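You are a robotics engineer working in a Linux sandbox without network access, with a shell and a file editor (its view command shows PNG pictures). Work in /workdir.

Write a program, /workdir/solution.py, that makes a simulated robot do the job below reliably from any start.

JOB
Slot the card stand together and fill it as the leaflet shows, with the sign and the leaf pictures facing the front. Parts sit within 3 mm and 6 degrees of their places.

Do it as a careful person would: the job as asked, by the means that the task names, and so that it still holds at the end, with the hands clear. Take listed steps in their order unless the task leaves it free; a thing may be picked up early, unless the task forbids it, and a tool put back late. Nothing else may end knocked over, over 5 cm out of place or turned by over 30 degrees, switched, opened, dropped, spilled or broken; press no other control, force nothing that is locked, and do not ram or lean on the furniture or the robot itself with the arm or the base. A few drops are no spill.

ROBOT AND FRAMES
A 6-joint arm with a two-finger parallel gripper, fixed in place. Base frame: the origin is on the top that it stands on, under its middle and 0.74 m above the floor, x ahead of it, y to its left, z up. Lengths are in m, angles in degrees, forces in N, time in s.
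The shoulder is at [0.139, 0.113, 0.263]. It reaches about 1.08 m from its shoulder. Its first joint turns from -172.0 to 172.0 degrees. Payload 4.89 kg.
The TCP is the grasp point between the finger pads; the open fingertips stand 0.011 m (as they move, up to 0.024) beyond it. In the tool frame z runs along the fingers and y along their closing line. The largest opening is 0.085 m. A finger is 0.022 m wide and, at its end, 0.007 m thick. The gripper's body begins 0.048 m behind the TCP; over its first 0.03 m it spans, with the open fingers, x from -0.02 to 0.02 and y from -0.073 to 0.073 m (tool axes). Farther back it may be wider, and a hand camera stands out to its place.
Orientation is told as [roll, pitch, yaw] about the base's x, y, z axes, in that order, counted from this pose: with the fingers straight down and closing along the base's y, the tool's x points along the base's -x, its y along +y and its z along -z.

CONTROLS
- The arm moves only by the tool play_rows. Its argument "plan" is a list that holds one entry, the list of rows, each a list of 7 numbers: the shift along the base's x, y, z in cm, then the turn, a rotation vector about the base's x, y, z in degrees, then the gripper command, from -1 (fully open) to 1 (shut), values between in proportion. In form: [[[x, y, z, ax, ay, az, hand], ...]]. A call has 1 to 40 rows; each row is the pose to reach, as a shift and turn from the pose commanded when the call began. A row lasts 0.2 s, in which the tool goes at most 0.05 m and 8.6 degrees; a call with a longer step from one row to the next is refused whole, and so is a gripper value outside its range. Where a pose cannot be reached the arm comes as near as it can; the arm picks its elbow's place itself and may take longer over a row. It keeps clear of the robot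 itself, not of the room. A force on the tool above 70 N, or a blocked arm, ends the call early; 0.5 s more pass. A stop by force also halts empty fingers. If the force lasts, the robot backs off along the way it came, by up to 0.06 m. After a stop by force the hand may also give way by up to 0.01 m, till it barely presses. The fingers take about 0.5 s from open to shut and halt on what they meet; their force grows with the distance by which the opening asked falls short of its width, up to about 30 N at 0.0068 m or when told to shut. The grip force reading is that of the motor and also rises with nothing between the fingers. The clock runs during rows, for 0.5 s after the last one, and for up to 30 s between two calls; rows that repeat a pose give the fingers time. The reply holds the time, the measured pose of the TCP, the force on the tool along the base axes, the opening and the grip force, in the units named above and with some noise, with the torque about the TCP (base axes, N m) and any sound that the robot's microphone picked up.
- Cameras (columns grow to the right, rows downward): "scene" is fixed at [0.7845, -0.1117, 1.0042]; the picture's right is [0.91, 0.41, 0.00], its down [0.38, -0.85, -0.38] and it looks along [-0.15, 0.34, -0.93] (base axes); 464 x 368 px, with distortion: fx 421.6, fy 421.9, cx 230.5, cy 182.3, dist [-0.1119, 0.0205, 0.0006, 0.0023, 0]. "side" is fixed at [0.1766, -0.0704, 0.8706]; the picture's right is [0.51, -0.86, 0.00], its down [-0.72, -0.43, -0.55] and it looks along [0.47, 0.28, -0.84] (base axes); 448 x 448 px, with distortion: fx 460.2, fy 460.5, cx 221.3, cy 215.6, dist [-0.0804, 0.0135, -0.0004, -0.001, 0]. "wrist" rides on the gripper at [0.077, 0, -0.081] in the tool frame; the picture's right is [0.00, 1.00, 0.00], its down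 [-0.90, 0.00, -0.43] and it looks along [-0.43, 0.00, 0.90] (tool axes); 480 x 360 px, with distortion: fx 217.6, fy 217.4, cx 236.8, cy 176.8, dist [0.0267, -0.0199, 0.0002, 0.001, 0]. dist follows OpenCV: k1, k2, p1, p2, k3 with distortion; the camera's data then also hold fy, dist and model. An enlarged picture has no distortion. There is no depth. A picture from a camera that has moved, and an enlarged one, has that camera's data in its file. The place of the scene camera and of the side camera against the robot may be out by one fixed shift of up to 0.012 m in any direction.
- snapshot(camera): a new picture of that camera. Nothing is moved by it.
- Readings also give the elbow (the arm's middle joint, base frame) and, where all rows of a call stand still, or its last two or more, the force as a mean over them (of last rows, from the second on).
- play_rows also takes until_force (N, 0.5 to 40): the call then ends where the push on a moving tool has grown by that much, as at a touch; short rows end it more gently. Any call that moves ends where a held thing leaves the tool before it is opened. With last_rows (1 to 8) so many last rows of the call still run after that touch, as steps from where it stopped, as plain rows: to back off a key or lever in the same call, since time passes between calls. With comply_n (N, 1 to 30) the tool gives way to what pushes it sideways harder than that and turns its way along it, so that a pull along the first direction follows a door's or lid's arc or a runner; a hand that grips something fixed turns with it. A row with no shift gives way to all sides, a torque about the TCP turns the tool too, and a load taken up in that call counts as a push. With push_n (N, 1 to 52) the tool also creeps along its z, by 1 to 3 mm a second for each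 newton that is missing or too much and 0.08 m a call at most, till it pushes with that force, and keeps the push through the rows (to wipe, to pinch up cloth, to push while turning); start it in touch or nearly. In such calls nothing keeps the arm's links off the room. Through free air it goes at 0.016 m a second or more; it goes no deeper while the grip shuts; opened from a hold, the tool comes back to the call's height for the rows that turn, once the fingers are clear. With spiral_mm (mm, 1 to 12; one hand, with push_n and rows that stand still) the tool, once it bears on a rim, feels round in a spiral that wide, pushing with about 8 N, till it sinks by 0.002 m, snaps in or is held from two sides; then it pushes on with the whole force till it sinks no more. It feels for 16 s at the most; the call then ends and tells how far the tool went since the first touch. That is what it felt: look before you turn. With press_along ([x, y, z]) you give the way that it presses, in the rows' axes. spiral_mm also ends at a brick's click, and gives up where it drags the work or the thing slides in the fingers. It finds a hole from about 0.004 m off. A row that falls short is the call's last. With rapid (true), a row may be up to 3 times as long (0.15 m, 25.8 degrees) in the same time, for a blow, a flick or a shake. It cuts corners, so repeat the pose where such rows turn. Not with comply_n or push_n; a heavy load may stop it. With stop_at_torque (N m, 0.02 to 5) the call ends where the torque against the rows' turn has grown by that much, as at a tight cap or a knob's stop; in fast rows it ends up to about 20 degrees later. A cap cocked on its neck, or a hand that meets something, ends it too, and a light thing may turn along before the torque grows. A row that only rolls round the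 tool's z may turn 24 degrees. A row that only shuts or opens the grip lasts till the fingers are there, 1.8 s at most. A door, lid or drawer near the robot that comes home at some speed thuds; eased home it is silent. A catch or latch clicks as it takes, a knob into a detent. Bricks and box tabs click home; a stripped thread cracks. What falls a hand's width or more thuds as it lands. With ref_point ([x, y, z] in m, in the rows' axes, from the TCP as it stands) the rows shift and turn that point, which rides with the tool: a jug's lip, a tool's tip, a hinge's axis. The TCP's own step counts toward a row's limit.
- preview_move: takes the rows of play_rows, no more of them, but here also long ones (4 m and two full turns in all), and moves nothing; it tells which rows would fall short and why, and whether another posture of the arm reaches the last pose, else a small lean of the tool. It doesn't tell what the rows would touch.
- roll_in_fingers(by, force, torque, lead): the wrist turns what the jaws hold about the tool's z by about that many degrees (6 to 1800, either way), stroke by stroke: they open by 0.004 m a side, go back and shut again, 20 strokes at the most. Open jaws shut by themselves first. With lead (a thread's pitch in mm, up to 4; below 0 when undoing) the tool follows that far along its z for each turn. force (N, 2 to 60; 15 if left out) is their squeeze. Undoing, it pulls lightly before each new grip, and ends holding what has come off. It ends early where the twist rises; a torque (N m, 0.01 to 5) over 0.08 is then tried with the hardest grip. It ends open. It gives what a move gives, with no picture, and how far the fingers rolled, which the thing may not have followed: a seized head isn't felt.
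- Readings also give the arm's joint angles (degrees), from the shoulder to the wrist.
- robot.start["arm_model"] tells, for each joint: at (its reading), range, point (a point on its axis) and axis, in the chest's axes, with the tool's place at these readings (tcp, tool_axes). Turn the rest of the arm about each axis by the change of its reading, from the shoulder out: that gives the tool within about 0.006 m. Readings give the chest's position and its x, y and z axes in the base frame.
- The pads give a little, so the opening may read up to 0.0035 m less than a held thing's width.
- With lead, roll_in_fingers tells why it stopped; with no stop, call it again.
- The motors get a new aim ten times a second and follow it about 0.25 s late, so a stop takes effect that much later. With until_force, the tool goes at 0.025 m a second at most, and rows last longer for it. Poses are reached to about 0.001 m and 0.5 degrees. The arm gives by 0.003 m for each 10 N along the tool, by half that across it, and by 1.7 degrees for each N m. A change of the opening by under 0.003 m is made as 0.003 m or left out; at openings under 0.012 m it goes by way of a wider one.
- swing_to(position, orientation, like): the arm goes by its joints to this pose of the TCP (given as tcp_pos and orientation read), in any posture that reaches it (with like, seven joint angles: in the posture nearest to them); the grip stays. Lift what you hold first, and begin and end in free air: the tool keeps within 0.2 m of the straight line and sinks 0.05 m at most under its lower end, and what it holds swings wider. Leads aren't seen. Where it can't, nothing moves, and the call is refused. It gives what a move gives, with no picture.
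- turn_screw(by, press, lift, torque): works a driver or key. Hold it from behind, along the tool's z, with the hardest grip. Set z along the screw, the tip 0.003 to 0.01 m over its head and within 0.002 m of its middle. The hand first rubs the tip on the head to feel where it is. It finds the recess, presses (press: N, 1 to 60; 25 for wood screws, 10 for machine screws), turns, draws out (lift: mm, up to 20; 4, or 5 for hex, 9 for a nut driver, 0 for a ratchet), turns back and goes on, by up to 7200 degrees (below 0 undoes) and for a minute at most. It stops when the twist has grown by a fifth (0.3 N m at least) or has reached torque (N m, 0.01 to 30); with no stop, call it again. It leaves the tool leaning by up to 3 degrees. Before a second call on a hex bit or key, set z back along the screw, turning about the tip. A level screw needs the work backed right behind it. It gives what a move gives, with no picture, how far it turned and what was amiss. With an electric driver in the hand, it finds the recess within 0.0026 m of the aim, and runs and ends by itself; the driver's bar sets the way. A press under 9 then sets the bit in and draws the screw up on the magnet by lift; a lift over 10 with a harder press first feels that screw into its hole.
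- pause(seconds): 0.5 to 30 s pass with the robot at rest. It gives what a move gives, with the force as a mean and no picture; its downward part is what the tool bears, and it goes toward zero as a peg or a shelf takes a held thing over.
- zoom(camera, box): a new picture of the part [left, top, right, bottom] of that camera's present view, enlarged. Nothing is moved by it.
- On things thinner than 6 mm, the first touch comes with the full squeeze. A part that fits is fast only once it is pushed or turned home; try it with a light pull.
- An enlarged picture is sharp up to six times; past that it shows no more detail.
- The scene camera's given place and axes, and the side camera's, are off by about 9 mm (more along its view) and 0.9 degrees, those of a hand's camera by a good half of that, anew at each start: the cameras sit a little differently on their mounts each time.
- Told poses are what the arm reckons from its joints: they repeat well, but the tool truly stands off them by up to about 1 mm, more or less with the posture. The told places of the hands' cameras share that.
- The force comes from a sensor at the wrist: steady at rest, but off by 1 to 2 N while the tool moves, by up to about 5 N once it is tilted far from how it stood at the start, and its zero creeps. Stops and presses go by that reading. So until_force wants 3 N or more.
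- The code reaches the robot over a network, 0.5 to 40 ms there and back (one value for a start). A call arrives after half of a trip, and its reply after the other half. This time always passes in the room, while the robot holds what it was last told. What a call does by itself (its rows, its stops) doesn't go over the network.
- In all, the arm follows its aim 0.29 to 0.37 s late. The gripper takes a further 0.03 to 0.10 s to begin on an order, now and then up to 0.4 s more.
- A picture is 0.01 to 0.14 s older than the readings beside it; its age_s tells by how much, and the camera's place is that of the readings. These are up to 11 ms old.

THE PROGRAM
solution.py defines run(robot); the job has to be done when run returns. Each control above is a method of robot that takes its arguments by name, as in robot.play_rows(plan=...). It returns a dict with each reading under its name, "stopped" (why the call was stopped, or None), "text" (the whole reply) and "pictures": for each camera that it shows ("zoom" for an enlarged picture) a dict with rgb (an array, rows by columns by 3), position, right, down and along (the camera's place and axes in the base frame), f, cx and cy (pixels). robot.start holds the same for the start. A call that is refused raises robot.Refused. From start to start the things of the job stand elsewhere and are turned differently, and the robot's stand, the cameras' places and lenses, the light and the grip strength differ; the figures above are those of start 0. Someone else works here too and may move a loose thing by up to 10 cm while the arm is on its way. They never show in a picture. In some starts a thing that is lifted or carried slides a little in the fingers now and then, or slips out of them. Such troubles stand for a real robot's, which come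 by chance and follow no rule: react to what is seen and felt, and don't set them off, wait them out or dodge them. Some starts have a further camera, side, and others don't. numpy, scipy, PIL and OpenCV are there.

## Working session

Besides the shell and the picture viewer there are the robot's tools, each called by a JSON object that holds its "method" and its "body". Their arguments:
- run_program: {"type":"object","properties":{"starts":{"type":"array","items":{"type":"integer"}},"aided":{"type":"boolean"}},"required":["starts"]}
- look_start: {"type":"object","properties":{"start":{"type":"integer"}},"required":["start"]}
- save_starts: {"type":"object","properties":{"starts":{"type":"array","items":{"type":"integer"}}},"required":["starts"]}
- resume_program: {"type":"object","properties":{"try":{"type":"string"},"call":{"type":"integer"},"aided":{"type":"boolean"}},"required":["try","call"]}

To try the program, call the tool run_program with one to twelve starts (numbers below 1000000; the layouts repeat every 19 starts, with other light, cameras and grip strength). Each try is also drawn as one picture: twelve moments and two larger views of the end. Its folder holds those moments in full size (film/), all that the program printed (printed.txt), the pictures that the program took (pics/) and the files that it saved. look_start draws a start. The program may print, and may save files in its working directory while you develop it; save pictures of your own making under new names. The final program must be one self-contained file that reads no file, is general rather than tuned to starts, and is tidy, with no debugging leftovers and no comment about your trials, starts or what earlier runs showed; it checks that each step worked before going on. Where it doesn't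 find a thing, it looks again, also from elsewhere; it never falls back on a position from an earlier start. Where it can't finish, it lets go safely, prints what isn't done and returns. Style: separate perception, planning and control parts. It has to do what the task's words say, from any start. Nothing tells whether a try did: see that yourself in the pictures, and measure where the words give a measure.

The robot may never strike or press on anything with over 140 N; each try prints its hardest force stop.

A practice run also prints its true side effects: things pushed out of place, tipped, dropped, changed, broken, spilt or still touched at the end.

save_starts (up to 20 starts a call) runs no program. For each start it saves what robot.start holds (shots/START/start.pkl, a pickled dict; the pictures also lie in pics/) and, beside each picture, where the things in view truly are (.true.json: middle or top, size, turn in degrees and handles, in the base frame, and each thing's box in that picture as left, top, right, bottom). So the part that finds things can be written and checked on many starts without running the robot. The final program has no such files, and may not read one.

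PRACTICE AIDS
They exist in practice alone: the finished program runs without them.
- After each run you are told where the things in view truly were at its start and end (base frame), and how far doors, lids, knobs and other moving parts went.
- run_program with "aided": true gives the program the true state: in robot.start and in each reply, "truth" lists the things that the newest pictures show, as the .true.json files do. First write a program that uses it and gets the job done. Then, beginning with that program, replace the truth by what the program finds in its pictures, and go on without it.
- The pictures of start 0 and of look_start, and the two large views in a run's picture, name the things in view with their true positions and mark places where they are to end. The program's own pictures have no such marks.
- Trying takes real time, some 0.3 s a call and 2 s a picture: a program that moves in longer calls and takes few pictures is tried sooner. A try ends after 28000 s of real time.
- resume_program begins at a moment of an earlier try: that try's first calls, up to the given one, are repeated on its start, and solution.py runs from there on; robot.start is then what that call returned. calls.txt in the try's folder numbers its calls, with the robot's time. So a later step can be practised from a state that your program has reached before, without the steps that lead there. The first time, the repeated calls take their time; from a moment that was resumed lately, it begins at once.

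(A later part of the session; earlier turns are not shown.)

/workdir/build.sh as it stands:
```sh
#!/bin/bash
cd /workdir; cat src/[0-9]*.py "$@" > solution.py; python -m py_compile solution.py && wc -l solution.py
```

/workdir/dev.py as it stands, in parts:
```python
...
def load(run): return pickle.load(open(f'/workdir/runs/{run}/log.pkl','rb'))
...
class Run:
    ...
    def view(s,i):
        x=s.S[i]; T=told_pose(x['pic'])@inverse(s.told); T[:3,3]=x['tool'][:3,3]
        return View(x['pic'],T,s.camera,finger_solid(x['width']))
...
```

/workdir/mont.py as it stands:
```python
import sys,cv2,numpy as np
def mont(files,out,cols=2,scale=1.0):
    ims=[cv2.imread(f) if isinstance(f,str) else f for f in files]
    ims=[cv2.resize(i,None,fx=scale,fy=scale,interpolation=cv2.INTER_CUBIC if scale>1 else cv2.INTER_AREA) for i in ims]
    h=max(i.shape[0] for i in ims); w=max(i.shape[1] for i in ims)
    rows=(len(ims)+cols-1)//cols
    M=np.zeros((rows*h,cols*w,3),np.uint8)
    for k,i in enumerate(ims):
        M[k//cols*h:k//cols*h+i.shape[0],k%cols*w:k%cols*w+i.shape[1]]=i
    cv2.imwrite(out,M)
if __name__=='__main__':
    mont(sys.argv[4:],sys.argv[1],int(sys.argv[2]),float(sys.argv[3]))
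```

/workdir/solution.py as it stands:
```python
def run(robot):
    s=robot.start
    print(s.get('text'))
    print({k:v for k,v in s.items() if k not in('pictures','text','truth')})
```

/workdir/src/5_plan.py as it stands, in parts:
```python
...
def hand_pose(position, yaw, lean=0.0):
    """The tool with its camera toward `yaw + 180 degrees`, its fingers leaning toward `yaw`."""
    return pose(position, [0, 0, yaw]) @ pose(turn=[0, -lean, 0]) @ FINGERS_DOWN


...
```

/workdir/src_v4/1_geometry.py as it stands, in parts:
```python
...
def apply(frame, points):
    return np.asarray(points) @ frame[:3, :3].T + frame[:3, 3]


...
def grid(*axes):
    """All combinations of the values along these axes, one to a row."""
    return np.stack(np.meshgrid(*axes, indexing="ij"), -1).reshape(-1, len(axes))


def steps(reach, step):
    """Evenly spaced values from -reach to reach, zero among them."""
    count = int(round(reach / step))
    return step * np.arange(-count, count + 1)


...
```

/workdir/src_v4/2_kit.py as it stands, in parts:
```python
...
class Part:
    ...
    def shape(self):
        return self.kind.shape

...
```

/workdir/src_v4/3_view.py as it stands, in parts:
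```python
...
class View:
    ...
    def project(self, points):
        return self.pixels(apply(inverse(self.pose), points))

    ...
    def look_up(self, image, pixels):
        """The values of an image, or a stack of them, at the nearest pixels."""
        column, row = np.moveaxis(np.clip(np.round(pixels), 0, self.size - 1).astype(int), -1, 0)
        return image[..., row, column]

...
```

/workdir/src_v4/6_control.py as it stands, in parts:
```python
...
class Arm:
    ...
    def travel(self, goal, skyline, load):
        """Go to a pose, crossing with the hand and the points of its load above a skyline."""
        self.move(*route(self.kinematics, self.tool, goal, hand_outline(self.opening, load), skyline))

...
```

```bash
cd /workdir && sed -n '/\[144\] ==/,/\[204\] ==/p' runs/036_start101/trace.txt | cut -c1-170; python - <<'E'
import pickle
L=pickle.load(open('runs/036_start101/log.pkl','rb'))
for i in range(155,166):
    n,k,r=L[i]
    if n=='play_rows': print(i,{a:b for a,b in k.items() if a!='plan'},len(k['plan'][0]),r['tcp_pos'],r['orientation'],r['force'],r['moment'],r['width'],(r['stopped'] or '')[:60])
E
```

```text
[144] == plain rail 3 [ 0.  0. 64.] 0
[146]     fit pick 1.00/32/12 
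[151]   picked w 0.006 [-0.33 -0.15 -0.    0.01 -0.   -0.03]
[153]   stand 0 0.89/573/18 [ 0.36  0.35 -0.1  -0.04  0.03  0.03]
[155]   held 0.91/29/13 1 [-6.91 -0.17 -5.56  0.01  6.3   0.13]
[156]   stand 0 0.90/528/18 [-0.39 -0.06 -0.02 -0.02  0.02 -0.07]
[162]   insert 6 [-0.83  0.51  0.77  0.21  0.35 -0.37] [0.5, -0.3, 0.9]
[162]   let go 0.006 c=[ 646.07 -292.9   130.3 ] up=[-0.01  0.    1.  ] yaw=-44 [0.5, -0.3, 0.9]
[165]     fit seems_seated 0.64/30/6 [-0.01 -0.32 -0.01  0.02 -0.06 -0.28]
[165]     fit seems_seated 0.96/49/18 [ 4.56  0.41  2.08  0.22 -0.1  -0.37]
[165]     fit seems_seated 0.70/31/7 [-1.38  0.59  1.42  0.02 -0.22 -0.39]
[165]   seated False 1
[171]     fit seems_seated 0.60/185/5 [ 5.08  0.69 -1.06  0.23  0.19 -0.51]
[171]     fit seems_seated 0.98/283/24 [ 5.    0.36  2.28 -0.05 -0.22 -0.52]
[171]     fit seems_seated 0.98/281/24 [ 4.98  0.34 -3.62 -0.05 -0.22 -0.52]
[171]   seated False 3
[171] install RAISED Setback("the plain rail 3 isn't in its place")
[177]    find_fallen plain rail 3 0.94/247/22 c=[ 649.93 -296.79  137.99] up=[ 0.01 -0.    1.  ] yaw=-44 7s
[183]    refit_fallen plain rail 3 0.99/290/26 c=[ 650.01 -296.68  137.64] up=[ 0. -0.  1.] yaw=-44 2s
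[183] == plain rail 3 [ 0.  0. 64.] 0
[185]     fit pick 0.94/30/12 
[190]   picked w 0.006 [-0.18 -0.21  0.    0.03 -0.    0.12]
[192]   stand 0 0.89/590/18 [ 0.   -0.   -0.21 -0.08 -0.15 -0.13]
[194]   held 1.00/24/14 1 [-0.1  -0.22  2.85  0.   -0.15  0.03]
[195]   stand 0 0.91/550/18 [ 0.19  0.03  0.32 -0.09 -0.12 -0.04]
[201]   insert 6 [ 1.22 -0.18  2.56  0.3  -0.37  0.08] [0.3, 0.1, 1.7]
[201]   let go 0.006 c=[ 646.99 -294.78  132.19] up=[0.01 0.01 1.  ] yaw=-44 [0.3, 0.1, 1.7]
[204]     fit seems_seated 0.98/35/13 [-0.2  -0.07  0.01  0.02  0.    0.1 ]
[204]     fit seems_seated 0.95/34/12 [-0.27  0.23 -0.06 -0.01 -0.02  0.09]
[204]     fit seems_seated 0.83/34/10 [-0.3   0.53  0.22 -0.04 -0.08  0.08]
[204]   seated True 1
[204] == plain rail 4 [ 0.  0. 64.] 0
157 {'until_force': 8} 5 [0.646, -0.293, 0.2138] [-0.2, -6.1, -43.5] [0.4, 0.4, 0.1] [-0.06, 0.05, 0.0] 0.006 
158 {'until_force': 8} 3 [0.6461, -0.2929, 0.2084] [-0.2, -6.1, -43.5] [0.2, 0.2, 0.3] [-0.02, 0.03, 0.02] 0.006 
159 {'until_force': 8} 2 [0.6453, -0.2942, 0.2062] [0.2, -6.4, -44.1] [1.2, 0.4, 0.5] [-0.04, 0.18, 0.0] 0.006 
160 {'until_force': 8} 2 [0.6461, -0.2928, 0.2042] [-0.2, -6.1, -43.5] [0.5, 0.3, 0.0] [-0.04, 0.05, 0.0] 0.006 
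161 {'until_force': 10} 18 [0.6465, -0.2934, 0.1749] [-0.2, -5.7, -43.5] [0.7, 0.9, -0.1] [-0.14, 0.09, -0.01] 0.006 stopped in row 13: the force on the tool changed by as much 
162 {'until_force': 16} 9 [0.6458, -0.2926, 0.1705] [0.2, -5.8, -44.1] [0.5, -0.3, 0.9] [-0.07, 0.15, 0.01] 0.006 stopped in row 6: the force on the tool changed by as much a
163 {} 3 [0.6457, -0.2925, 0.1705] [0.0, -6.2, -44.1] [0.5, 0.3, 0.0] [-0.07, 0.07, 0.0] 0.0161 
164 {} 3 [0.6432, -0.2902, 0.2303] [0.0, -6.2, -44.1] [0.5, -0.2, -0.4] [0.03, 0.05, 0.02] 0.0161 
```

```bash
cd /workdir && cat > t68.py <<'E'

def run(robot):
    arm=Arm(robot)
    print(arm.reading['joint angles'])
    m=robot.start['arm_model']
    # the model's tool pose belongs to the very start
    k=arm.kinematics
    T=np.eye(4); T[:3,:3]=np.array(m['tool_axes']).T; T[:3,3]=np.array(m['tcp'])+robot.start['chest position']; k.tool=T
    goal=hand_pose([0.78,-0.603,0.16],-45*DEG,8*DEG)
    arm.travel(goal,lambda _:0.23,np.zeros((0,3)))
    print(arm.reading['joint angles'],gap(arm.tool,goal))
    print(arm.reading['text'][-400:])
E
./build.sh t68.py
```

```text
2319 solution.py
```

{"method": "resume_program", "body": {"try": "035_start100", "call": 370}}

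```text
start 100: the program ran to its end; ended at 797 s after 1 calls; force stops 0; side effects: none; picture: runs/038_start100/film.png
truly, at the start (base frame, m): stand base middle [0.63, -0.322, 0.024], turned -45.0 degrees; stepped side middle [0.518, -0.243, 0.075], turned -45.0 degrees; stepped side middle [0.479, -0.204, 0.075], turned -45.0 degrees; sign rail middle [0.316, -0.22, 0.039], turned -45.0 degrees; plain rail middle [0.358, -0.177, 0.039], turned -45.0 degrees; plain rail middle [0.4, -0.135, 0.039], turned -45.0 degrees; plain rail middle [0.443, -0.092, 0.039], turned -45.0 degrees; plain rail middle [0.485, -0.049, 0.039], turned -45.0 degrees; red card box middle [0.78, -0.603, 0.048], turned -45.0 degrees; yellow card box middle [0.773, -0.412, 0.048], turned -45.0 degrees; green card box middle [0.681, -0.505, 0.048], turned -45.0 degrees; purple card box middle [0.872, -0.511, 0.048], turned -45.0 degrees; card stand leaflet middle [0.76, -0.035, 0.133], turned -37.0 degrees; grey project board middle [0.613, -0.339, 0.014], turned -45.0 degrees
truly, at the end (base frame, m): stand base middle [0.628, -0.318, 0.024], turned -42.0 degrees; stepped side middle [0.659, -0.337, 0.094], turned -42.0 degrees; stepped side middle [0.606, -0.289, 0.094], turned -42.0 degrees; sign rail middle [0.597, -0.352, 0.07], turned -42.0 degrees; plain rail middle [0.614, -0.333, 0.09], turned -42.0 degrees; plain rail middle [0.632, -0.314, 0.11], turned -42.0 degrees; plain rail middle [0.649, -0.294, 0.13], turned -42.0 degrees; plain rail middle [0.666, -0.275, 0.15], turned 138.0 degrees; red card box middle [0.78, -0.603, 0.048], turned -45.0 degrees; yellow card box middle [0.773, -0.412, 0.048], turned -45.0 degrees; green card box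 middle [0.681, -0.505, 0.048], turned -45.0 degrees; purple card box middle [0.872, -0.511, 0.048], turned -45.0 degrees; grey project board middle [0.613, -0.339, 0.014], turned -45.0 degrees
[-36.7, 39.9, 0.0, 62.3, 82.9, 88.6, -175.4]
[-48.3, 73.0, 0.0, 17.0, 97.6, 89.5, -3.4] (np.float64(0.00045825756949565425), np.float64(0.007196175997812565))

tcp_pos: [0.7799, -0.6034, 0.1598]
orientation: [0.0, -7.6, -44.9]
force: [0.3, 0.2, 0.0]
moment: [-0.04, 0.04, 0.04]
width: 0.0368
finger_force: 0.0
joint angles: [-48.3, 73.0, 0.0, 17.0, 97.6, 89.5, -3.4]
elbow: [0.3359, -0.2991, 0.3869]
joints allow a turn about the tool's z of: [170.0, -170.0]
chest position: [-0.0, -0.0, 0.2629]
chest axes: [[1.0, 0.0, 0.0], [0.0, 1.0, 0.0], [0.0, 0.0, 1.0]]
```

```bash
cd /workdir && ./build.sh rec.py
```

```text
2371 solution.py
```

{"method": "run_program", "body": {"starts": [106,107,108,109,110,111,112,113,114,115,116,117]}}

```text
start 106: the program ran to its end; ended at 585 s after 315 calls; force stops 0; side effects: none; picture: runs/039_start106/film.png
truly, at the start (base frame, m): stand base middle [0.625, -0.324, 0.024], turned -44.0 degrees; stepped side middle [0.512, -0.246, 0.075], turned -44.0 degrees; stepped side middle [0.473, -0.208, 0.075], turned -44.0 degrees; sign rail middle [0.31, -0.225, 0.039], turned -44.0 degrees; plain rail middle [0.351, -0.182, 0.039], turned -44.0 degrees; plain rail middle [0.393, -0.139, 0.039], turned -44.0 degrees; plain rail middle [0.435, -0.096, 0.039], turned -44.0 degrees; plain rail middle [0.477, -0.053, 0.039], turned -44.0 degrees; red card box middle [0.778, -0.603, 0.048], turned -44.0 degrees; yellow card box middle [0.768, -0.413, 0.048], turned -44.0 degrees; green card box middle [0.678, -0.506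, 0.048], turned -44.0 degrees; purple card box middle [0.869, -0.51, 0.048], turned -44.0 degrees; grey project board middle [0.608, -0.341, 0.014], turned -44.0 degrees
truly, at the end (base frame, m): stand base middle [0.625, -0.324, 0.024], turned -44.0 degrees; stepped side middle [0.656, -0.344, 0.094], turned -44.0 degrees; stepped side middle [0.604, -0.294, 0.094], turned -44.0 degrees; sign rail middle [0.593, -0.357, 0.07], turned -44.0 degrees; plain rail middle [0.611, -0.338, 0.09], turned -44.0 degrees; plain rail middle [0.629, -0.319, 0.11], turned -43.0 degrees; plain rail middle [0.648, -0.3, 0.13], turned -44.0 degrees; plain rail middle [0.665, -0.282, 0.15], turned -44.0 degrees; red card box middle [0.601, -0.348, 0.119], turned -43.0 degrees; yellow card box middle [0.62, -0.328, 0.139], turned -44.0 degrees; green card box middle [0.638, -0.31, 0.159], turned -44.0 degrees; purple card box middle [0.656, -0.291, 0.179], turned -44.0 degrees; grey project board middle [0.608, -0.341, 0.014], turned -44.0 degrees
Setback: stopped in row 9: the held thing left the tool; the commanded pose is now the measured one
cpu 85 calls 316

start 107: the program ran to its end; ended at 564 s after 310 calls; force stops 0; side effects: none; picture: runs/039_start107/film.png
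truly, at the start (base frame, m): stand base middle [0.76, 0.23, 0.024], turned 0.0 degrees; stepped side middle [0.625, 0.208, 0.075], turned 0.0 degrees; stepped side middle [0.57, 0.208, 0.075], turned 0.0 degrees; sign rail middle [0.465, 0.082, 0.039], turned 0.0 degrees; plain rail middle [0.465, 0.142, 0.039], turned 0.0 degrees; plain rail middle [0.465, 0.202, 0.039], turned 0.0 degrees; plain rail middle [0.465, 0.262, 0.039], turned 0.0 degrees; plain rail middle [0.465, 0.322, 0.039], turned 0.0 degrees; red card box middle [1.065, 0.137, 0.048], turned 0.0 degrees; yellow card box middle [0.925, 0.267, 0.048], turned 0.0 degrees; green card box middle [0.925, 0.137, 0.048], turned 0.0 degrees; purple card box middle [1.065, 0.267, 0.048], turned 0.0 degrees; red leaf blotter middle [0.237, 0.275, 0.024], turned 0.0 degrees; green leaf blotter middle [0.237, 0.373, 0.024], turned 0.0 degrees; felt pad middle [0.237, 0.177, 0.024], turned 0.0 degrees
truly, at the end (base frame, m): stand base middle [0.761, 0.23, 0.024], turned 0.0 degrees; stepped side middle [0.797, 0.237, 0.094], turned 0.0 degrees; stepped side middle [0.725, 0.237, 0.094], turned 0.0 degrees; sign rail middle [0.761, 0.184, 0.07], turned 0.0 degrees; plain rail middle [0.761, 0.236, 0.11], turned 0.0 degrees; plain rail middle [0.761, 0.21, 0.09], turned 0.0 degrees; plain rail middle [0.761, 0.262, 0.13], turned 0.0 degrees; plain rail middle [0.761, 0.288, 0.15], turned 0.0 degrees; red card box middle [0.761, 0.197, 0.119], turned 0.0 degrees; yellow card box middle [0.761, 0.225, 0.139], turned 0.0 degrees; green card box middle [0.76, 0.248, 0.159], turned 0.0 degrees; purple card box middle [0.761, 0.276, 0.179], turned 0.0 degrees; red leaf blotter middle [0.237, 0.275, 0.024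], turned 0.0 degrees; green leaf blotter middle [0.237, 0.373, 0.024], turned 0.0 degrees; felt pad middle [0.237, 0.177, 0.024], turned 0.0 degrees
Setback: the plain rail 3 isn't in its place
cpu 77 calls 311

start 108: the program ran to its end; ended at 487 s after 275 calls; force stops 0; side effects: none; picture: runs/039_start108/film.png
truly, at the start (base frame, m): stand base middle [0.761, 0.22, 0.024], turned 0.0 degrees; stepped side middle [0.626, 0.197, 0.075], turned 0.0 degrees; stepped side middle [0.571, 0.197, 0.075], turned 0.0 degrees; sign rail middle [0.466, 0.072, 0.039], turned 0.0 degrees; plain rail middle [0.466, 0.132, 0.039], turned 0.0 degrees; plain rail middle [0.466, 0.192, 0.039], turned 0.0 degrees; plain rail middle [0.466, 0.252, 0.039], turned 0.0 degrees; plain rail middle [0.466, 0.312, 0.039], turned 0.0 degrees; red card box middle [1.066, 0.126, 0.048], turned 0.0 degrees; yellow card box middle [0.926, 0.256, 0.048], turned 0.0 degrees; green card box middle [0.926, 0.126, 0.048], turned 0.0 degrees; purple card box middle [1.066, 0.256, 0.048], turned 0.0 degrees; green leaf blotter middle [0.237, 0.373, 0.024], turned 0.0 degrees; leaf press leaflet middle [0.025, 0.564, 0.133], turned 0.0 degrees; red leaf blotter middle [0.237, 0.275, 0.024], turned 0.0 degrees
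truly, at the end (base frame, m): stand base middle [0.761, 0.219, 0.024], turned 0.0 degrees; stepped side middle [0.797, 0.226, 0.094], turned 0.0 degrees; stepped side middle [0.725, 0.226, 0.094], turned 0.0 degrees; sign rail middle [0.761, 0.173, 0.07], turned 0.0 degrees; plain rail middle [0.761, 0.225, 0.11], turned 0.0 degrees; plain rail middle [0.761, 0.199, 0.09], turned 0.0 degrees; plain rail middle [0.761, 0.251, 0.13], turned 0.0 degrees; plain rail middle [0.761, 0.277, 0.15], turned 0.0 degrees; red card box middle [0.76, 0.186, 0.119], turned 0.0 degrees; yellow card box middle [0.76, 0.212, 0.139], turned 0.0 degrees; green card box middle [0.761, 0.238, 0.159], turned 0.0 degrees; purple card box middle [0.761, 0.265, 0.179], turned 0.0 degrees; green leaf blotter middle [0.237, 0.373, 0.024], turned 0.0 degrees; leaf press leaflet middle [0.025, 0.564, 0.133], turned 0.0 degrees; red leaf blotter middle [0.237, 0.275, 0.024], turned 0.0 degrees
cpu 66 calls 276

start 109: the program ran to its end; ended at 474 s after 275 calls; force stops 0; side effects: none; picture: runs/039_start109/film.png
truly, at the start (base frame, m): stand base middle [0.76, 0.217, 0.024], turned 1.0 degrees; stepped side middle [0.625, 0.191, 0.075], turned 1.0 degrees; stepped side middle [0.57, 0.189, 0.075], turned 1.0 degrees; sign rail middle [0.469, 0.061, 0.039], turned 1.0 degrees; plain rail middle [0.467, 0.121, 0.039], turned 1.0 degrees; plain rail middle [0.465, 0.181, 0.039], turned 1.0 degrees; plain rail middle [0.464, 0.241, 0.039], turned 1.0 degrees; plain rail middle [0.462, 0.301, 0.039], turned 1.0 degrees; red card box middle [1.067, 0.131, 0.048], turned 1.0 degrees; yellow card box middle [0.924, 0.258, 0.048], turned 1.0 degrees; green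 card box middle [0.927, 0.128, 0.048], turned 1.0 degrees; purple card box middle [1.064, 0.261, 0.048], turned 1.0 degrees; red leaf blotter middle [0.237, 0.275, 0.024], turned 0.0 degrees; felt pad middle [0.237, 0.177, 0.024], turned 0.0 degrees; green leaf blotter middle [0.237, 0.373, 0.024], turned 0.0 degrees; wing nut middle [0.108, 0.18, 0.019], turned 90.0 degrees
truly, at the end (base frame, m): stand base middle [0.76, 0.217, 0.024], turned 1.0 degrees; stepped side middle [0.796, 0.225, 0.094], turned 1.0 degrees; stepped side middle [0.724, 0.223, 0.094], turned 1.0 degrees; sign rail middle [0.761, 0.171, 0.07], turned 1.0 degrees; plain rail middle [0.76, 0.197, 0.09], turned 1.0 degrees; plain rail middle [0.76, 0.223, 0.11], turned 1.0 degrees; plain rail middle [0.759, 0.249, 0.13], turned 1.0 degrees; plain rail middle [0.758, 0.275, 0.15], turned 1.0 degrees; red card box middle [0.761, 0.184, 0.119], turned 1.0 degrees; yellow card box middle [0.761, 0.209, 0.139], turned 1.0 degrees; green card box middle [0.761, 0.235, 0.159], turned 1.0 degrees; purple card box middle [0.759, 0.262, 0.179], turned 1.0 degrees; red leaf blotter middle [0.237, 0.275, 0.024], turned 0.0 degrees; felt pad middle [0.237, 0.177, 0.024], turned 0.0 degrees; green leaf blotter middle [0.237, 0.373, 0.024], turned 0.0 degrees; wing nut middle [0.108, 0.18, 0.019], turned 90.0 degrees
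cpu 66 calls 276

start 110: the program ran to its end; ended at 491 s after 275 calls; force stops 0; side effects: none; picture: runs/039_start110/film.png
truly, at the start (base frame, m): stand base middle [0.764, 0.214, 0.024], turned -1.0 degrees; stepped side middle [0.629, 0.194, 0.075], turned -1.0 degrees; stepped side middle [0.574, 0.195, 0.075], turned -1.0 degrees; sign rail middle [0.466, 0.072, 0.039], turned -1.0 degrees; plain rail middle [0.467, 0.132, 0.039], turned -1.0 degrees; plain rail middle [0.469, 0.192, 0.039], turned -1.0 degrees; plain rail middle [0.47, 0.252, 0.039], turned -1.0 degrees; plain rail middle [0.471, 0.312, 0.039], turned -1.0 degrees; red card box middle [1.067, 0.114, 0.048], turned -1.0 degrees; yellow card box middle [0.93, 0.247, 0.048], turned -1.0 degrees; green card box middle [0.927, 0.117, 0.048], turned -1.0 degrees; purple card box middle [1.07, 0.244, 0.048], turned -1.0 degrees
truly, at the end (base frame, m): stand base middle [0.764, 0.214, 0.024], turned -1.0 degrees; stepped side middle [0.8, 0.221, 0.094], turned -1.0 degrees; stepped side middle [0.728, 0.222, 0.094], turned -1.0 degrees; sign rail middle [0.763, 0.169, 0.07], turned -1.0 degrees; plain rail middle [0.764, 0.195, 0.09], turned -1.0 degrees; plain rail middle [0.764, 0.221, 0.11], turned -1.0 degrees; plain rail middle [0.765, 0.247, 0.13], turned -1.0 degrees; plain rail middle [0.765, 0.273, 0.15], turned -1.0 degrees; red card box middle [0.764, 0.181, 0.119], turned -1.0 degrees; yellow card box middle [0.763, 0.207, 0.139], turned -1.0 degrees; green card box middle [0.766, 0.234, 0.159], turned -1.0 degrees; purple card box middle [0.765, 0.26, 0.179], turned -1.0 degrees
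cpu 67 calls 276

start 111: the program ran to its end; ended at 632 s after 337 calls; force stops 0; side effects: none; picture: runs/039_start111/film.png
truly, at the start (base frame, m): stand base middle [0.76, 0.23, 0.024], turned 0.0 degrees; stepped side middle [0.625, 0.208, 0.075], turned 0.0 degrees; stepped side middle [0.57, 0.208, 0.075], turned 0.0 degrees; sign rail middle [0.465, 0.082, 0.039], turned 0.0 degrees; plain rail middle [0.465, 0.142, 0.039], turned 0.0 degrees; plain rail middle [0.465, 0.202, 0.039], turned 0.0 degrees; plain rail middle [0.465, 0.262, 0.039], turned 0.0 degrees; plain rail middle [0.465, 0.322, 0.039], turned 0.0 degrees; red card box middle [1.065, 0.137, 0.048], turned 0.0 degrees; yellow card box middle [0.925, 0.267, 0.048], turned 0.0 degrees; green card box middle [0.925, 0.137, 0.048], turned 0.0 degrees; purple card box middle [1.065, 0.267, 0.048], turned 0.0 degrees; green leaf blotter middle [0.237, 0.373, 0.024], turned 0.0 degrees; red leaf blotter middle [0.237, 0.275, 0.024], turned 0.0 degrees; card stand leaflet middle [0.737, 0.507, 0.133], turned -6.0 degrees; felt pad middle [0.237, 0.177, 0.024], turned 0.0 degrees
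truly, at the end (base frame, m): stand base middle [0.761, 0.231, 0.024], turned -1.0 degrees; stepped side middle [0.797, 0.237, 0.094], turned -1.0 degrees; stepped side middle [0.725, 0.239, 0.094], turned -1.0 degrees; sign rail middle [0.76, 0.184, 0.07], turned -1.0 degrees; plain rail middle [0.761, 0.236, 0.11], turned -1.0 degrees; plain rail middle [0.761, 0.21, 0.09], turned -1.0 degrees; plain rail middle [0.761, 0.263, 0.13], turned -1.0 degrees; plain rail middle [0.762, 0.288, 0.15], turned -1.0 degrees; red card box middle [0.761, 0.197, 0.119], turned -2.0 degrees; yellow card box middle [0.761, 0.225, 0.139], turned -1.0 degrees; green card box middle [0.761, 0.249, 0.159], turned -2.0 degrees; purple card box middle [0.762, 0.276, 0.179], turned -2.0 degrees; green leaf blotter middle [0.237, 0.373, 0.024], turned 0.0 degrees; red leaf blotter middle [0.237, 0.275, 0.024], turned 0.0 degrees; card stand leaflet middle [0.737, 0.507, 0.133], turned -6.0 degrees; felt pad middle [0.237, 0.177, 0.024], turned 0.0 degrees
Setback: stopped in row 6: the held thing left the tool; the commanded pose is now the measured one
Setback: stopped in row 7: the held thing left the tool; the commanded pose is now the measured one
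Setback: stopped in row 7: the held thing left the tool; the commanded pose is now the measured one
cpu 95 calls 338

start 112: the program ran to its end; ended at 1440 s after 570 calls; force stops 0; side effects: none; picture: runs/039_start112/film.png
truly, at the start (base frame, m): stand base middle [0.76, 0.231, 0.024], turned 0.0 degrees; stepped side middle [0.625, 0.208, 0.075], turned 0.0 degrees; stepped side middle [0.57, 0.208, 0.075], turned 0.0 degrees; sign rail middle [0.465, 0.082, 0.039], turned 0.0 degrees; plain rail middle [0.465, 0.142, 0.039], turned 0.0 degrees; plain rail middle [0.465, 0.202, 0.039], turned 0.0 degrees; plain rail middle [0.465, 0.262, 0.039], turned 0.0 degrees; plain rail middle [0.465, 0.322, 0.039], turned 0.0 degrees; red card box middle [1.065, 0.137, 0.048], turned 0.0 degrees; yellow card box middle [0.925, 0.267, 0.048], turned 0.0 degrees; green card box middle [0.925, 0.137, 0.048], turned 0.0 degrees; purple card box middle [1.065, 0.267, 0.048], turned 0.0 degrees
truly, at the end (base frame, m): stand base middle [0.76, 0.231, 0.024], turned 0.0 degrees; stepped side middle [0.625, 0.208, 0.075], turned 0.0 degrees; stepped side middle [0.57, 0.208, 0.075], turned 0.0 degrees; sign rail middle [0.465, 0.082, 0.039], turned 0.0 degrees; plain rail middle [0.465, 0.142, 0.039], turned 0.0 degrees; plain rail middle [0.465, 0.202, 0.039], turned 0.0 degrees; plain rail middle [0.465, 0.262, 0.039], turned 0.0 degrees; plain rail middle [0.465, 0.322, 0.039], turned 0.0 degrees; red card box middle [1.065, 0.137, 0.048], turned 0.0 degrees; yellow card box middle [0.925, 0.267, 0.048], turned 0.0 degrees; green card box middle [0.925, 0.137, 0.048], turned 0.0 degrees; purple card box middle [1.065, 0.267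, 0.048], turned 0.0 degrees
Setback: the base wasn't found
Setback: the base wasn't found
Setback: the base wasn't found
Setback: the base wasn't found
Setback: the base wasn't found
Setback: the base wasn't found
Setback: the base wasn't found
Setback: the base wasn't found
Setback: the base wasn't found
Setback: the base wasn't found
Setback: the base wasn't found
Setback: the base wasn't found
Setback: the base wasn't found
Setback: the base wasn't found
Stopped, because there were too many setbacks. Not in place: right stepped side, left stepped side, sign rail, plain rail 1, plain rail 2, plain rail 3, plain rail 4, red card box, yellow card box, green card box, purple card box.
cpu 202 calls 571

start 113: the program ran to its end; ended at 492 s after 277 calls; force stops 0; side effects: none; picture: runs/039_start113/film.png
truly, at the start (base frame, m): stand base middle [0.76, 0.231, 0.024], turned 0.0 degrees; stepped side middle [0.625, 0.208, 0.075], turned 0.0 degrees; stepped side middle [0.57, 0.208, 0.075], turned 0.0 degrees; sign rail middle [0.465, 0.082, 0.039], turned 0.0 degrees; plain rail middle [0.465, 0.142, 0.039], turned 0.0 degrees; plain rail middle [0.465, 0.202, 0.039], turned 0.0 degrees; plain rail middle [0.465, 0.262, 0.039], turned 0.0 degrees; plain rail middle [0.465, 0.322, 0.039], turned 0.0 degrees; red card box middle [1.065, 0.137, 0.048], turned 0.0 degrees; yellow card box middle [0.925, 0.267, 0.048], turned 0.0 degrees; green card box middle [0.925, 0.137, 0.048], turned 0.0 degrees; purple card box middle [1.065, 0.267, 0.048], turned 0.0 degrees; felt pad middle [0.237, 0.177, 0.024], turned 0.0 degrees; red leaf blotter middle [0.237, 0.275, 0.024], turned 0.0 degrees
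truly, at the end (base frame, m): stand base middle [0.76, 0.23, 0.024], turned 0.0 degrees; stepped side middle [0.724, 0.237, 0.094], turned 0.0 degrees; stepped side middle [0.796, 0.237, 0.094], turned 0.0 degrees; sign rail middle [0.76, 0.184, 0.07], turned 0.0 degrees; plain rail middle [0.76, 0.236, 0.11], turned 0.0 degrees; plain rail middle [0.76, 0.21, 0.09], turned 0.0 degrees; plain rail middle [0.76, 0.262, 0.13], turned 0.0 degrees; plain rail middle [0.76, 0.288, 0.15], turned 0.0 degrees; red card box middle [0.762, 0.197, 0.119], turned 0.0 degrees; yellow card box middle [0.761, 0.223, 0.139], turned 0.0 degrees; green card box middle [0.76, 0.248, 0.159], turned -1.0 degrees; purple card box middle [0.76, 0.275, 0.179], turned 0.0 degrees; felt pad middle [0.237, 0.177, 0.024], turned 0.0 degrees; red leaf blotter middle [0.237, 0.275, 0.024], turned 0.0 degrees
cpu 64 calls 278

start 114: the program ran to its end; ended at 531 s after 298 calls; force stops 0; side effects: none; picture: runs/039_start114/film.png
truly, at the start (base frame, m): stand base middle [0.66, 0.23, 0.024], turned 0.0 degrees; stepped side middle [0.525, 0.208, 0.075], turned 0.0 degrees; stepped side middle [0.47, 0.208, 0.075], turned 0.0 degrees; sign rail middle [0.365, 0.082, 0.039], turned 0.0 degrees; plain rail middle [0.365, 0.142, 0.039], turned 0.0 degrees; plain rail middle [0.365, 0.202, 0.039], turned 0.0 degrees; plain rail middle [0.365, 0.262, 0.039], turned 0.0 degrees; plain rail middle [0.365, 0.322, 0.039], turned 0.0 degrees; red card box middle [0.965, 0.137, 0.048], turned 0.0 degrees; yellow card box middle [0.825, 0.267, 0.048], turned 0.0 degrees; green card box middle [0.825, 0.137, 0.048], turned 0.0 degrees; purple card box middle [0.965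, 0.267, 0.048], turned 0.0 degrees
truly, at the end (base frame, m): stand base middle [0.66, 0.23, 0.024], turned 0.0 degrees; stepped side middle [0.696, 0.237, 0.094], turned 0.0 degrees; stepped side middle [0.624, 0.237, 0.094], turned 0.0 degrees; sign rail middle [0.66, 0.184, 0.07], turned 0.0 degrees; plain rail middle [0.66, 0.21, 0.09], turned 0.0 degrees; plain rail middle [0.66, 0.236, 0.11], turned 0.0 degrees; plain rail middle [0.66, 0.262, 0.13], turned 0.0 degrees; plain rail middle [0.66, 0.288, 0.15], turned 0.0 degrees; red card box middle [0.661, 0.198, 0.119], turned 0.0 degrees; yellow card box middle [0.66, 0.223, 0.139], turned 0.0 degrees; green card box middle [0.661, 0.248, 0.159], turned 0.0 degrees; purple card box middle [0.661, 0.275, 0.179], turned 0.0 degrees
Setback: stopped in row 7: the held thing left the tool; the commanded pose is now the measured one
cpu 72 calls 299

start 115: the program ran to its end; ended at 541 s after 301 calls; force stops 0; side effects: none; picture: runs/039_start115/film.png
truly, at the start (base frame, m): stand base middle [0.76, 0.23, 0.024], turned 0.0 degrees; stepped side middle [0.625, 0.208, 0.075], turned 0.0 degrees; stepped side middle [0.57, 0.208, 0.075], turned 0.0 degrees; sign rail middle [0.465, 0.082, 0.039], turned 0.0 degrees; plain rail middle [0.465, 0.142, 0.039], turned 0.0 degrees; plain rail middle [0.465, 0.202, 0.039], turned 0.0 degrees; plain rail middle [0.465, 0.262, 0.039], turned 0.0 degrees; plain rail middle [0.465, 0.322, 0.039], turned 0.0 degrees; red card box middle [1.065, 0.137, 0.048], turned 0.0 degrees; yellow card box middle [0.925, 0.267, 0.048], turned 0.0 degrees; green card box middle [0.925, 0.137, 0.048], turned 0.0 degrees; purple card box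 middle [1.065, 0.267, 0.048], turned 0.0 degrees; grey project board middle [0.76, 0.207, 0.014], turned 0.0 degrees; felt pad middle [0.237, 0.177, 0.024], turned 0.0 degrees
truly, at the end (base frame, m): stand base middle [0.761, 0.231, 0.024], turned 0.0 degrees; stepped side middle [0.797, 0.238, 0.094], turned 0.0 degrees; stepped side middle [0.725, 0.238, 0.094], turned 0.0 degrees; sign rail middle [0.76, 0.185, 0.07], turned 0.0 degrees; plain rail middle [0.761, 0.21, 0.09], turned 0.0 degrees; plain rail middle [0.761, 0.236, 0.11], turned 0.0 degrees; plain rail middle [0.761, 0.262, 0.13], turned 0.0 degrees; plain rail middle [0.761, 0.289, 0.15], turned -1.0 degrees; red card box middle [0.76, 0.197, 0.119], turned -1.0 degrees; yellow card box middle [0.761, 0.225, 0.139], turned 0.0 degrees; green card box middle [0.761, 0.249, 0.159], turned -1.0 degrees; purple card box middle [0.762, 0.275, 0.179], turned -1.0 degrees; grey project board middle [0.76, 0.207, 0.014], turned 0.0 degrees; felt pad middle [0.237, 0.177, 0.024], turned 0.0 degrees
Setback: stopped in row 7: the held thing left the tool; the commanded pose is now the measured one
cpu 71 calls 302

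start 116: the program ran to its end; ended at 499 s after 270 calls; force stops 0; side effects: none; picture: runs/039_start116/film.png
truly, at the start (base frame, m): stand base middle [0.76, 0.23, 0.024], turned 0.0 degrees; stepped side middle [0.625, 0.208, 0.075], turned 0.0 degrees; stepped side middle [0.57, 0.208, 0.075], turned 0.0 degrees; sign rail middle [0.465, 0.082, 0.039], turned 0.0 degrees; plain rail middle [0.465, 0.142, 0.039], turned 0.0 degrees; plain rail middle [0.465, 0.202, 0.039], turned 0.0 degrees; plain rail middle [0.465, 0.262, 0.039], turned 0.0 degrees; plain rail middle [0.465, 0.322, 0.039], turned 0.0 degrees; red card box middle [1.065, 0.137, 0.048], turned 0.0 degrees; yellow card box middle [0.925, 0.267, 0.048], turned 0.0 degrees; green card box middle [0.925, 0.137, 0.048], turned 0.0 degrees; purple card box middle [1.065, 0.267, 0.048], turned 0.0 degrees; green leaf blotter middle [0.237, 0.373, 0.024], turned 0.0 degrees; red leaf blotter middle [0.237, 0.275, 0.024], turned 0.0 degrees; felt pad middle [0.237, 0.177, 0.024], turned 0.0 degrees; wing nut middle [0.108, 0.18, 0.019], turned 90.0 degrees
truly, at the end (base frame, m): stand base middle [0.76, 0.229, 0.024], turned 0.0 degrees; stepped side middle [0.724, 0.237, 0.094], turned 0.0 degrees; stepped side middle [0.796, 0.237, 0.094], turned 0.0 degrees; sign rail middle [0.76, 0.184, 0.07], turned 0.0 degrees; plain rail middle [0.76, 0.21, 0.09], turned -1.0 degrees; plain rail middle [0.76, 0.261, 0.13], turned 0.0 degrees; plain rail middle [0.76, 0.235, 0.11], turned 0.0 degrees; plain rail middle [0.761, 0.287, 0.15], turned 0.0 degrees; red card box middle [0.76, 0.196, 0.119], turned 0.0 degrees; yellow card box middle [0.759, 0.222, 0.139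], turned 0.0 degrees; green card box middle [0.76, 0.248, 0.159], turned 0.0 degrees; purple card box middle [0.761, 0.274, 0.179], turned 0.0 degrees; green leaf blotter middle [0.237, 0.373, 0.024], turned 0.0 degrees; red leaf blotter middle [0.237, 0.275, 0.024], turned 0.0 degrees; felt pad middle [0.237, 0.177, 0.024], turned 0.0 degrees; wing nut middle [0.108, 0.18, 0.019], turned 90.0 degrees
cpu 62 calls 271

start 117: the program ran to its end; ended at 473 s after 276 calls; force stops 0; side effects: none; picture: runs/039_start117/film.png
truly, at the start (base frame, m): stand base middle [0.76, 0.23, 0.024], turned 0.0 degrees; stepped side middle [0.625, 0.208, 0.075], turned 0.0 degrees; stepped side middle [0.57, 0.208, 0.075], turned 0.0 degrees; sign rail middle [0.465, 0.082, 0.039], turned 0.0 degrees; plain rail middle [0.465, 0.142, 0.039], turned 0.0 degrees; plain rail middle [0.465, 0.202, 0.039], turned 0.0 degrees; plain rail middle [0.465, 0.262, 0.039], turned 0.0 degrees; plain rail middle [0.465, 0.322, 0.039], turned 0.0 degrees; red card box middle [1.065, 0.137, 0.048], turned 0.0 degrees; yellow card box middle [0.925, 0.267, 0.048], turned 0.0 degrees; green card box middle [0.925, 0.137, 0.048], turned 0.0 degrees; purple card box middle [1.065, 0.267, 0.048], turned 0.0 degrees; felt pad middle [0.237, 0.177, 0.024], turned 0.0 degrees; red leaf blotter middle [0.237, 0.275, 0.024], turned 0.0 degrees; grey project board middle [0.76, 0.207, 0.014], turned 0.0 degrees; green leaf blotter middle [0.237, 0.373, 0.024], turned 0.0 degrees
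truly, at the end (base frame, m): stand base middle [0.76, 0.229, 0.024], turned 0.0 degrees; stepped side middle [0.796, 0.236, 0.094], turned 0.0 degrees; stepped side middle [0.724, 0.237, 0.094], turned 0.0 degrees; sign rail middle [0.76, 0.183, 0.07], turned 0.0 degrees; plain rail middle [0.76, 0.209, 0.09], turned 0.0 degrees; plain rail middle [0.76, 0.236, 0.11], turned 0.0 degrees; plain rail middle [0.76, 0.262, 0.13], turned 0.0 degrees; plain rail middle [0.76, 0.287, 0.15], turned 0.0 degrees; red card box middle [0.76, 0.196, 0.119], turned 0.0 degrees; yellow card box middle [0.76, 0.222, 0.139], turned 0.0 degrees; green card box middle [0.761, 0.248, 0.159], turned 0.0 degrees; purple card box middle [0.76, 0.275, 0.179], turned 0.0 degrees; felt pad middle [0.237, 0.177, 0.024], turned 0.0 degrees; red leaf blotter middle [0.237, 0.275, 0.024], turned 0.0 degrees; grey project board middle [0.76, 0.207, 0.014], turned 0.0 degrees; green leaf blotter middle [0.237, 0.373, 0.024], turned 0.0 degrees
cpu 66 calls 277
```

```bash
cd /workdir && head -8 runs/039_start112/trace.txt; cat t33.py; python - <<'E'
import pickle,numpy as np,cv2
L=pickle.load(open('runs/039_start112/log.pkl','rb'))
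ims=[]
for i,(n,k,r) in enumerate(L[:12]):
    for c,p in r.get('pictures',{}).items():
        if n!='play_rows':
            print(i,n,c,p['rgb'].mean((0,1)).round()); 
            im=np.zeros((368,480,3),np.uint8); a=p['rgb'][:368,:480]; im[:a.shape[0],:a.shape[1]]=a; ims.append(im)
ims=ims[:6]
cv2.imwrite('pics/o.png',np.vstack([np.hstack(ims[:3]),np.hstack(ims[3:6])])[...,::-1])
E
```

```text
[3]   stand 0.15 None 
[5]   stand 0.15 None 
[8]   stand 0.15 None 
[10]   stand 0.15 None 
[13]   stand 0.15 None 
[15]   stand 0.15 None 
[17]   stand 0.15 None 
[19]   stand 0.15 None 
from devb import *
import sys
# montage of views: run:i,i,i ...
ims=[]
for a in sys.argv[1:]:
    run,idx=a.split(':'); R=Run(run)
    for i in idx.split(','):
        j=max(k for k in R.S if k<=int(i)); im=bgr(R.S[j]); cv2.putText(im,f'{run[-7:]} {j}',(5,15),0,0.5,(0,0,255),1); ims.append(im)
ims=[cv2.resize(i,(480,360)) for i in ims]
while len(ims)%3: ims.append(np.zeros_like(ims[0]))
cv2.imwrite('pics/o.png',np.vstack([np.hstack(ims[k:k+3]) for k in range(0,len(ims),3)]))
0 start scene [146. 135. 117.]
0 start wrist [144. 156. 144.]
0 start side [142. 129. 110.]
1 snapshot scene [146. 135. 117.]
3 snapshot wrist [128. 146. 140.]
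5 snapshot wrist [132. 147. 137.]
6 snapshot side [142. 129. 111.]
8 snapshot wrist [106. 121. 117.]
10 snapshot wrist [128. 146. 142.]
```

View /workdir/pics/o.png

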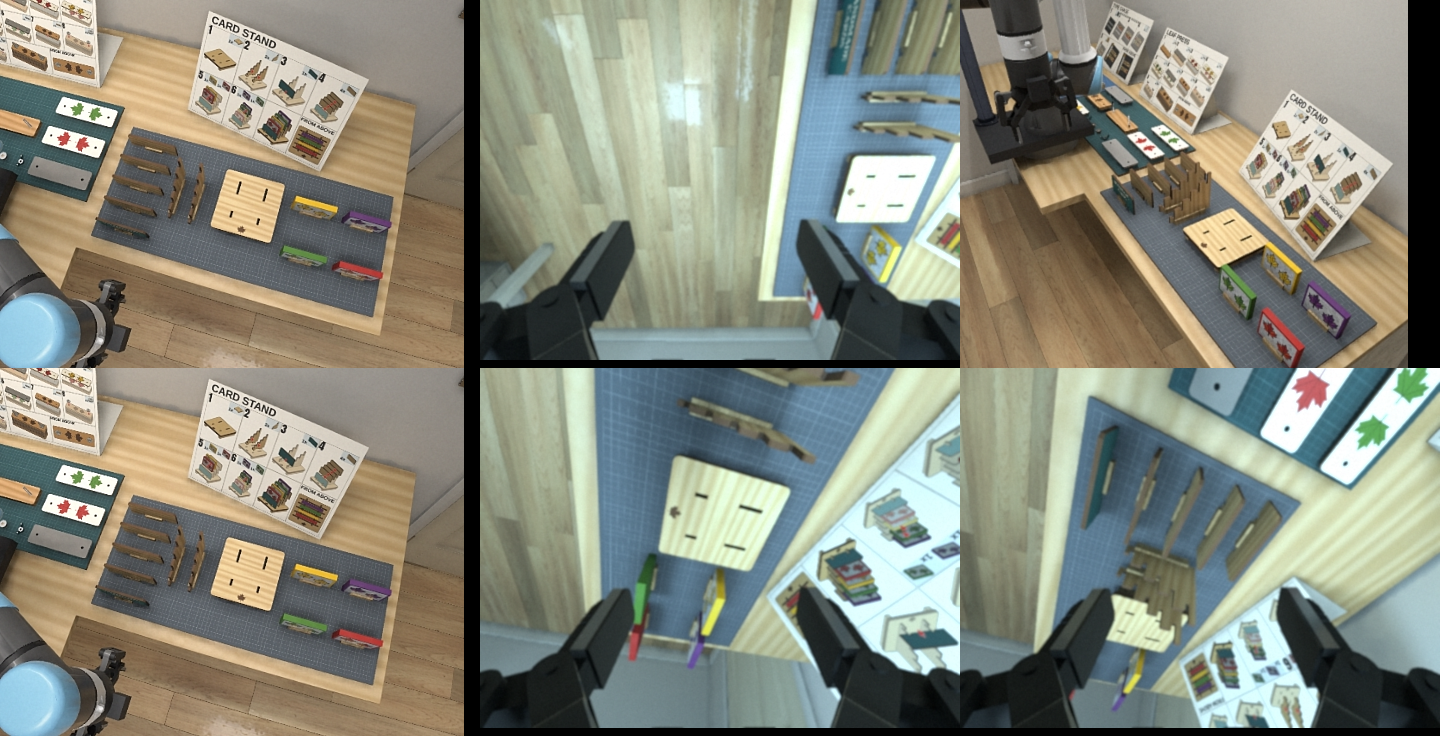

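```bash
cd /workdir && cat devb.py dev.py | head -70; ls shots | wc -l; ls runs/*/log.pkl | wc -l; du -sh runs; df -h . | tail -1
```

```text
from dev import *
import time
def nominal(R,placed=0):
    b=Bench(); b.base=b.mat=R.base
    for p,(x,y,a) in zip(b.parts,[(-135,-24,90),(-190,-24,90),(-295,-150,0),(-295,-90,0),(-295,-30,0),(-295,30,0),(-295,90,0),(305,-93,0),(165,37,0),(165,-93,0),(305,37,0)]):
        p.pose=b.base@pv([x,y,0,0,0,a]); b.holders.append((p.kind,p.pose))
    b.placed=b.parts[:placed]
    return b,Kinematics(R.L[0][2])
def dumped(run):
    return pickle.load(open(f'/workdir/runs/{run}/dump.pkl','rb'))
def _home(e):
    for k in (SIDE,RAIL,BOX):
        if len(k.holder.points)==len(e):
            A,B=k.holder.points,e[:,0]; r,err=Rotation.align_vectors(B-B.mean(0),A-A.mean(0))
            if err<1e-4: T=pose(turn=r.as_rotvec()); T[:3,3]=B.mean(0)-r.apply(A.mean(0)); return k,T
def bench_of(R,d):
    b=Bench(); b.base=d['base']; b.mat=R.base
    for p,T in zip(b.parts,d['poses']): p.pose=T
    b.placed=b.parts[:d['placed']]; b.holders=[([SIDE,RAIL,BOX][k],T) for k,T in d['homes']] if 'homes' in d else [_home(e) for e,s in d['holders']]
    return b,b.parts[d['part']]
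def show_move(b,r):
    return None if r is None else (r[0].name,'faces' if r[1].by_faces else 'edges',round(r[1].width*1000),round(slant(r[0].pose@r[1].tool)/DEG),round(slant(r[2]@r[1].tool)/DEG),round(grip_area(r[0].kind,r[1])*1e6),apply(inverse(b.base)@r[2],r[0].kind.middle)*1000,r[2][2,:3])
import glob,pickle,cv2,numpy as np,os
np.set_printoptions(precision=2,suppress=True,linewidth=170)
_src=''.join(open(f).read() for f in sorted(glob.glob('/workdir/src/[0-9]*.py')))
open('/tmp/_sol.py','w').write(_src)
exec(compile(_src,'/tmp/_sol.py','exec'))
from mont import mont
def overlay(view,placed,others=Solid(),scale=2,img=None,col=(0,255,0)):
    im=cv2.resize(view.rgb[:,:,::-1],None,fx=scale,fy=scale,interpolation=cv2.INTER_CUBIC) if img is None else img
    s=view.visible(placed,others)
    if s.any():
        px,n=view.across(placed.points[s],placed.tangents[s]); o=view.find_edges(px,n,2.5)
        for p,k in zip(px,o):
            cv2.circle(im,tuple(int(v) for v in ((p+.5)*scale-.5)*16),20,col if abs(k)<1.2 else (0,0,255),-1,cv2.LINE_AA,4)
    return im
def fmt(T): return np.r_[T[:3,3]*1000,turn_of(T)/DEG]
def tool_of(l):
    T=np.eye(4); T[:3,:3]=l['R']; T[:3,3]=l['p']; return T
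def load(run): return pickle.load(open(f'/workdir/runs/{run}/log.pkl','rb'))
def shots(run):
    out=[]; last=None
    for i,(n,k,r) in enumerate(load(run)):
        if 'tcp_pos' in r: last=r
        if n in('snapshot','zoom'):
            out.append(dict(i=i,cam=k['camera'],box=k.get('box'),pic=list(r['pictures'].values())[0],tool=pose(last['tcp_pos'])@orientation_of(last),width=last['width'],truth=r.get('truth')))
    return out
def bgr(s): return s['pic']['rgb'][:,:,::-1].copy()
def pv(t): return pose(np.array(t[:3])*MM,np.array(t[3:])*DEG)
class Run:
    def __init__(s,run):
        import re
        s.L=load(run); s.S={x['i']:x for x in shots(run)}; st=s.L[0][2]
        s.told=inverse(pose(st['tcp_pos'])@orientation_of(st))@told_pose(st['pictures']['wrist']); s.camera=s.told
        s.trace=open(f'/workdir/runs/{run}/trace.txt').read()
        if os.path.exists(f'/workdir/runs/{run}/cal.npy'): s.camera,s.base=np.load(f'/workdir/runs/{run}/cal.npy')
    def view(s,i):
        x=s.S[i]; T=told_pose(x['pic'])@inverse(s.told); T[:3,3]=x['tool'][:3,3]
        return View(x['pic'],T,s.camera,finger_solid(x['width']))
    def tool(s,i):
        while 'tcp_pos' not in s.L[i][2]: i-=1
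        return pose(s.L[i][2]['tcp_pos'])@orientation_of(s.L[i][2])
    def truth(s,i):
        while not s.L[i][2].get('truth'): i-=1
        return s.L[i][2]['truth']
19
114
9.3G	runs
/dev/vda        252G   11G   71G  14% /
```

```bash
cd /workdir && cat > t69.py <<'E'
from devb import *
import colorsys,re
seen=set(); out=[]
def lin(px): return ((px/255.)**2.2).mean(0)
for d in sorted(glob.glob('runs/*/log.pkl'),reverse=True):
    run=d.split('/')[1]; st=int(run.split('start')[1])
    if st in seen: continue
    try: R=Run(run)
    except Exception as e: continue
    if R.L[0][2].get('clock',0)>0: continue
    seen.add(st)
    s=R.L[0][2]; pics=[s['pictures']['wrist']['rgb']]+[x['pic']['rgb'] for x in R.S.values() if x['cam']=='wrist' and x['box'] is None][:3]
    base=None
    if hasattr(R,'base'):
        i=[i for i,x in R.S.items() if x['box'] is not None][0]; v=R.view(i)
        P=apply(R.base,grid(steps(20*MM,2*MM),steps(40*MM,2*MM),[BASE_HEIGHT])); base=v.look_up(np.moveaxis(v.rgb,2,0),v.project(P)).T
        base=base.mean(0)
    zooms=[(i,x['pic']['rgb']) for i,x in R.S.items() if x['box'] is not None][:1]
    out.append(dict(run=run,st=st,pics=pics,base=base,start=s,zooms=zooms))
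pickle.dump(out,open('/tmp/wb.pkl','wb')); print(len(out))
E
time python t69.py
```

```text
92
real	0m18.211s
user	0m10.917s
sys	0m5.694s
```

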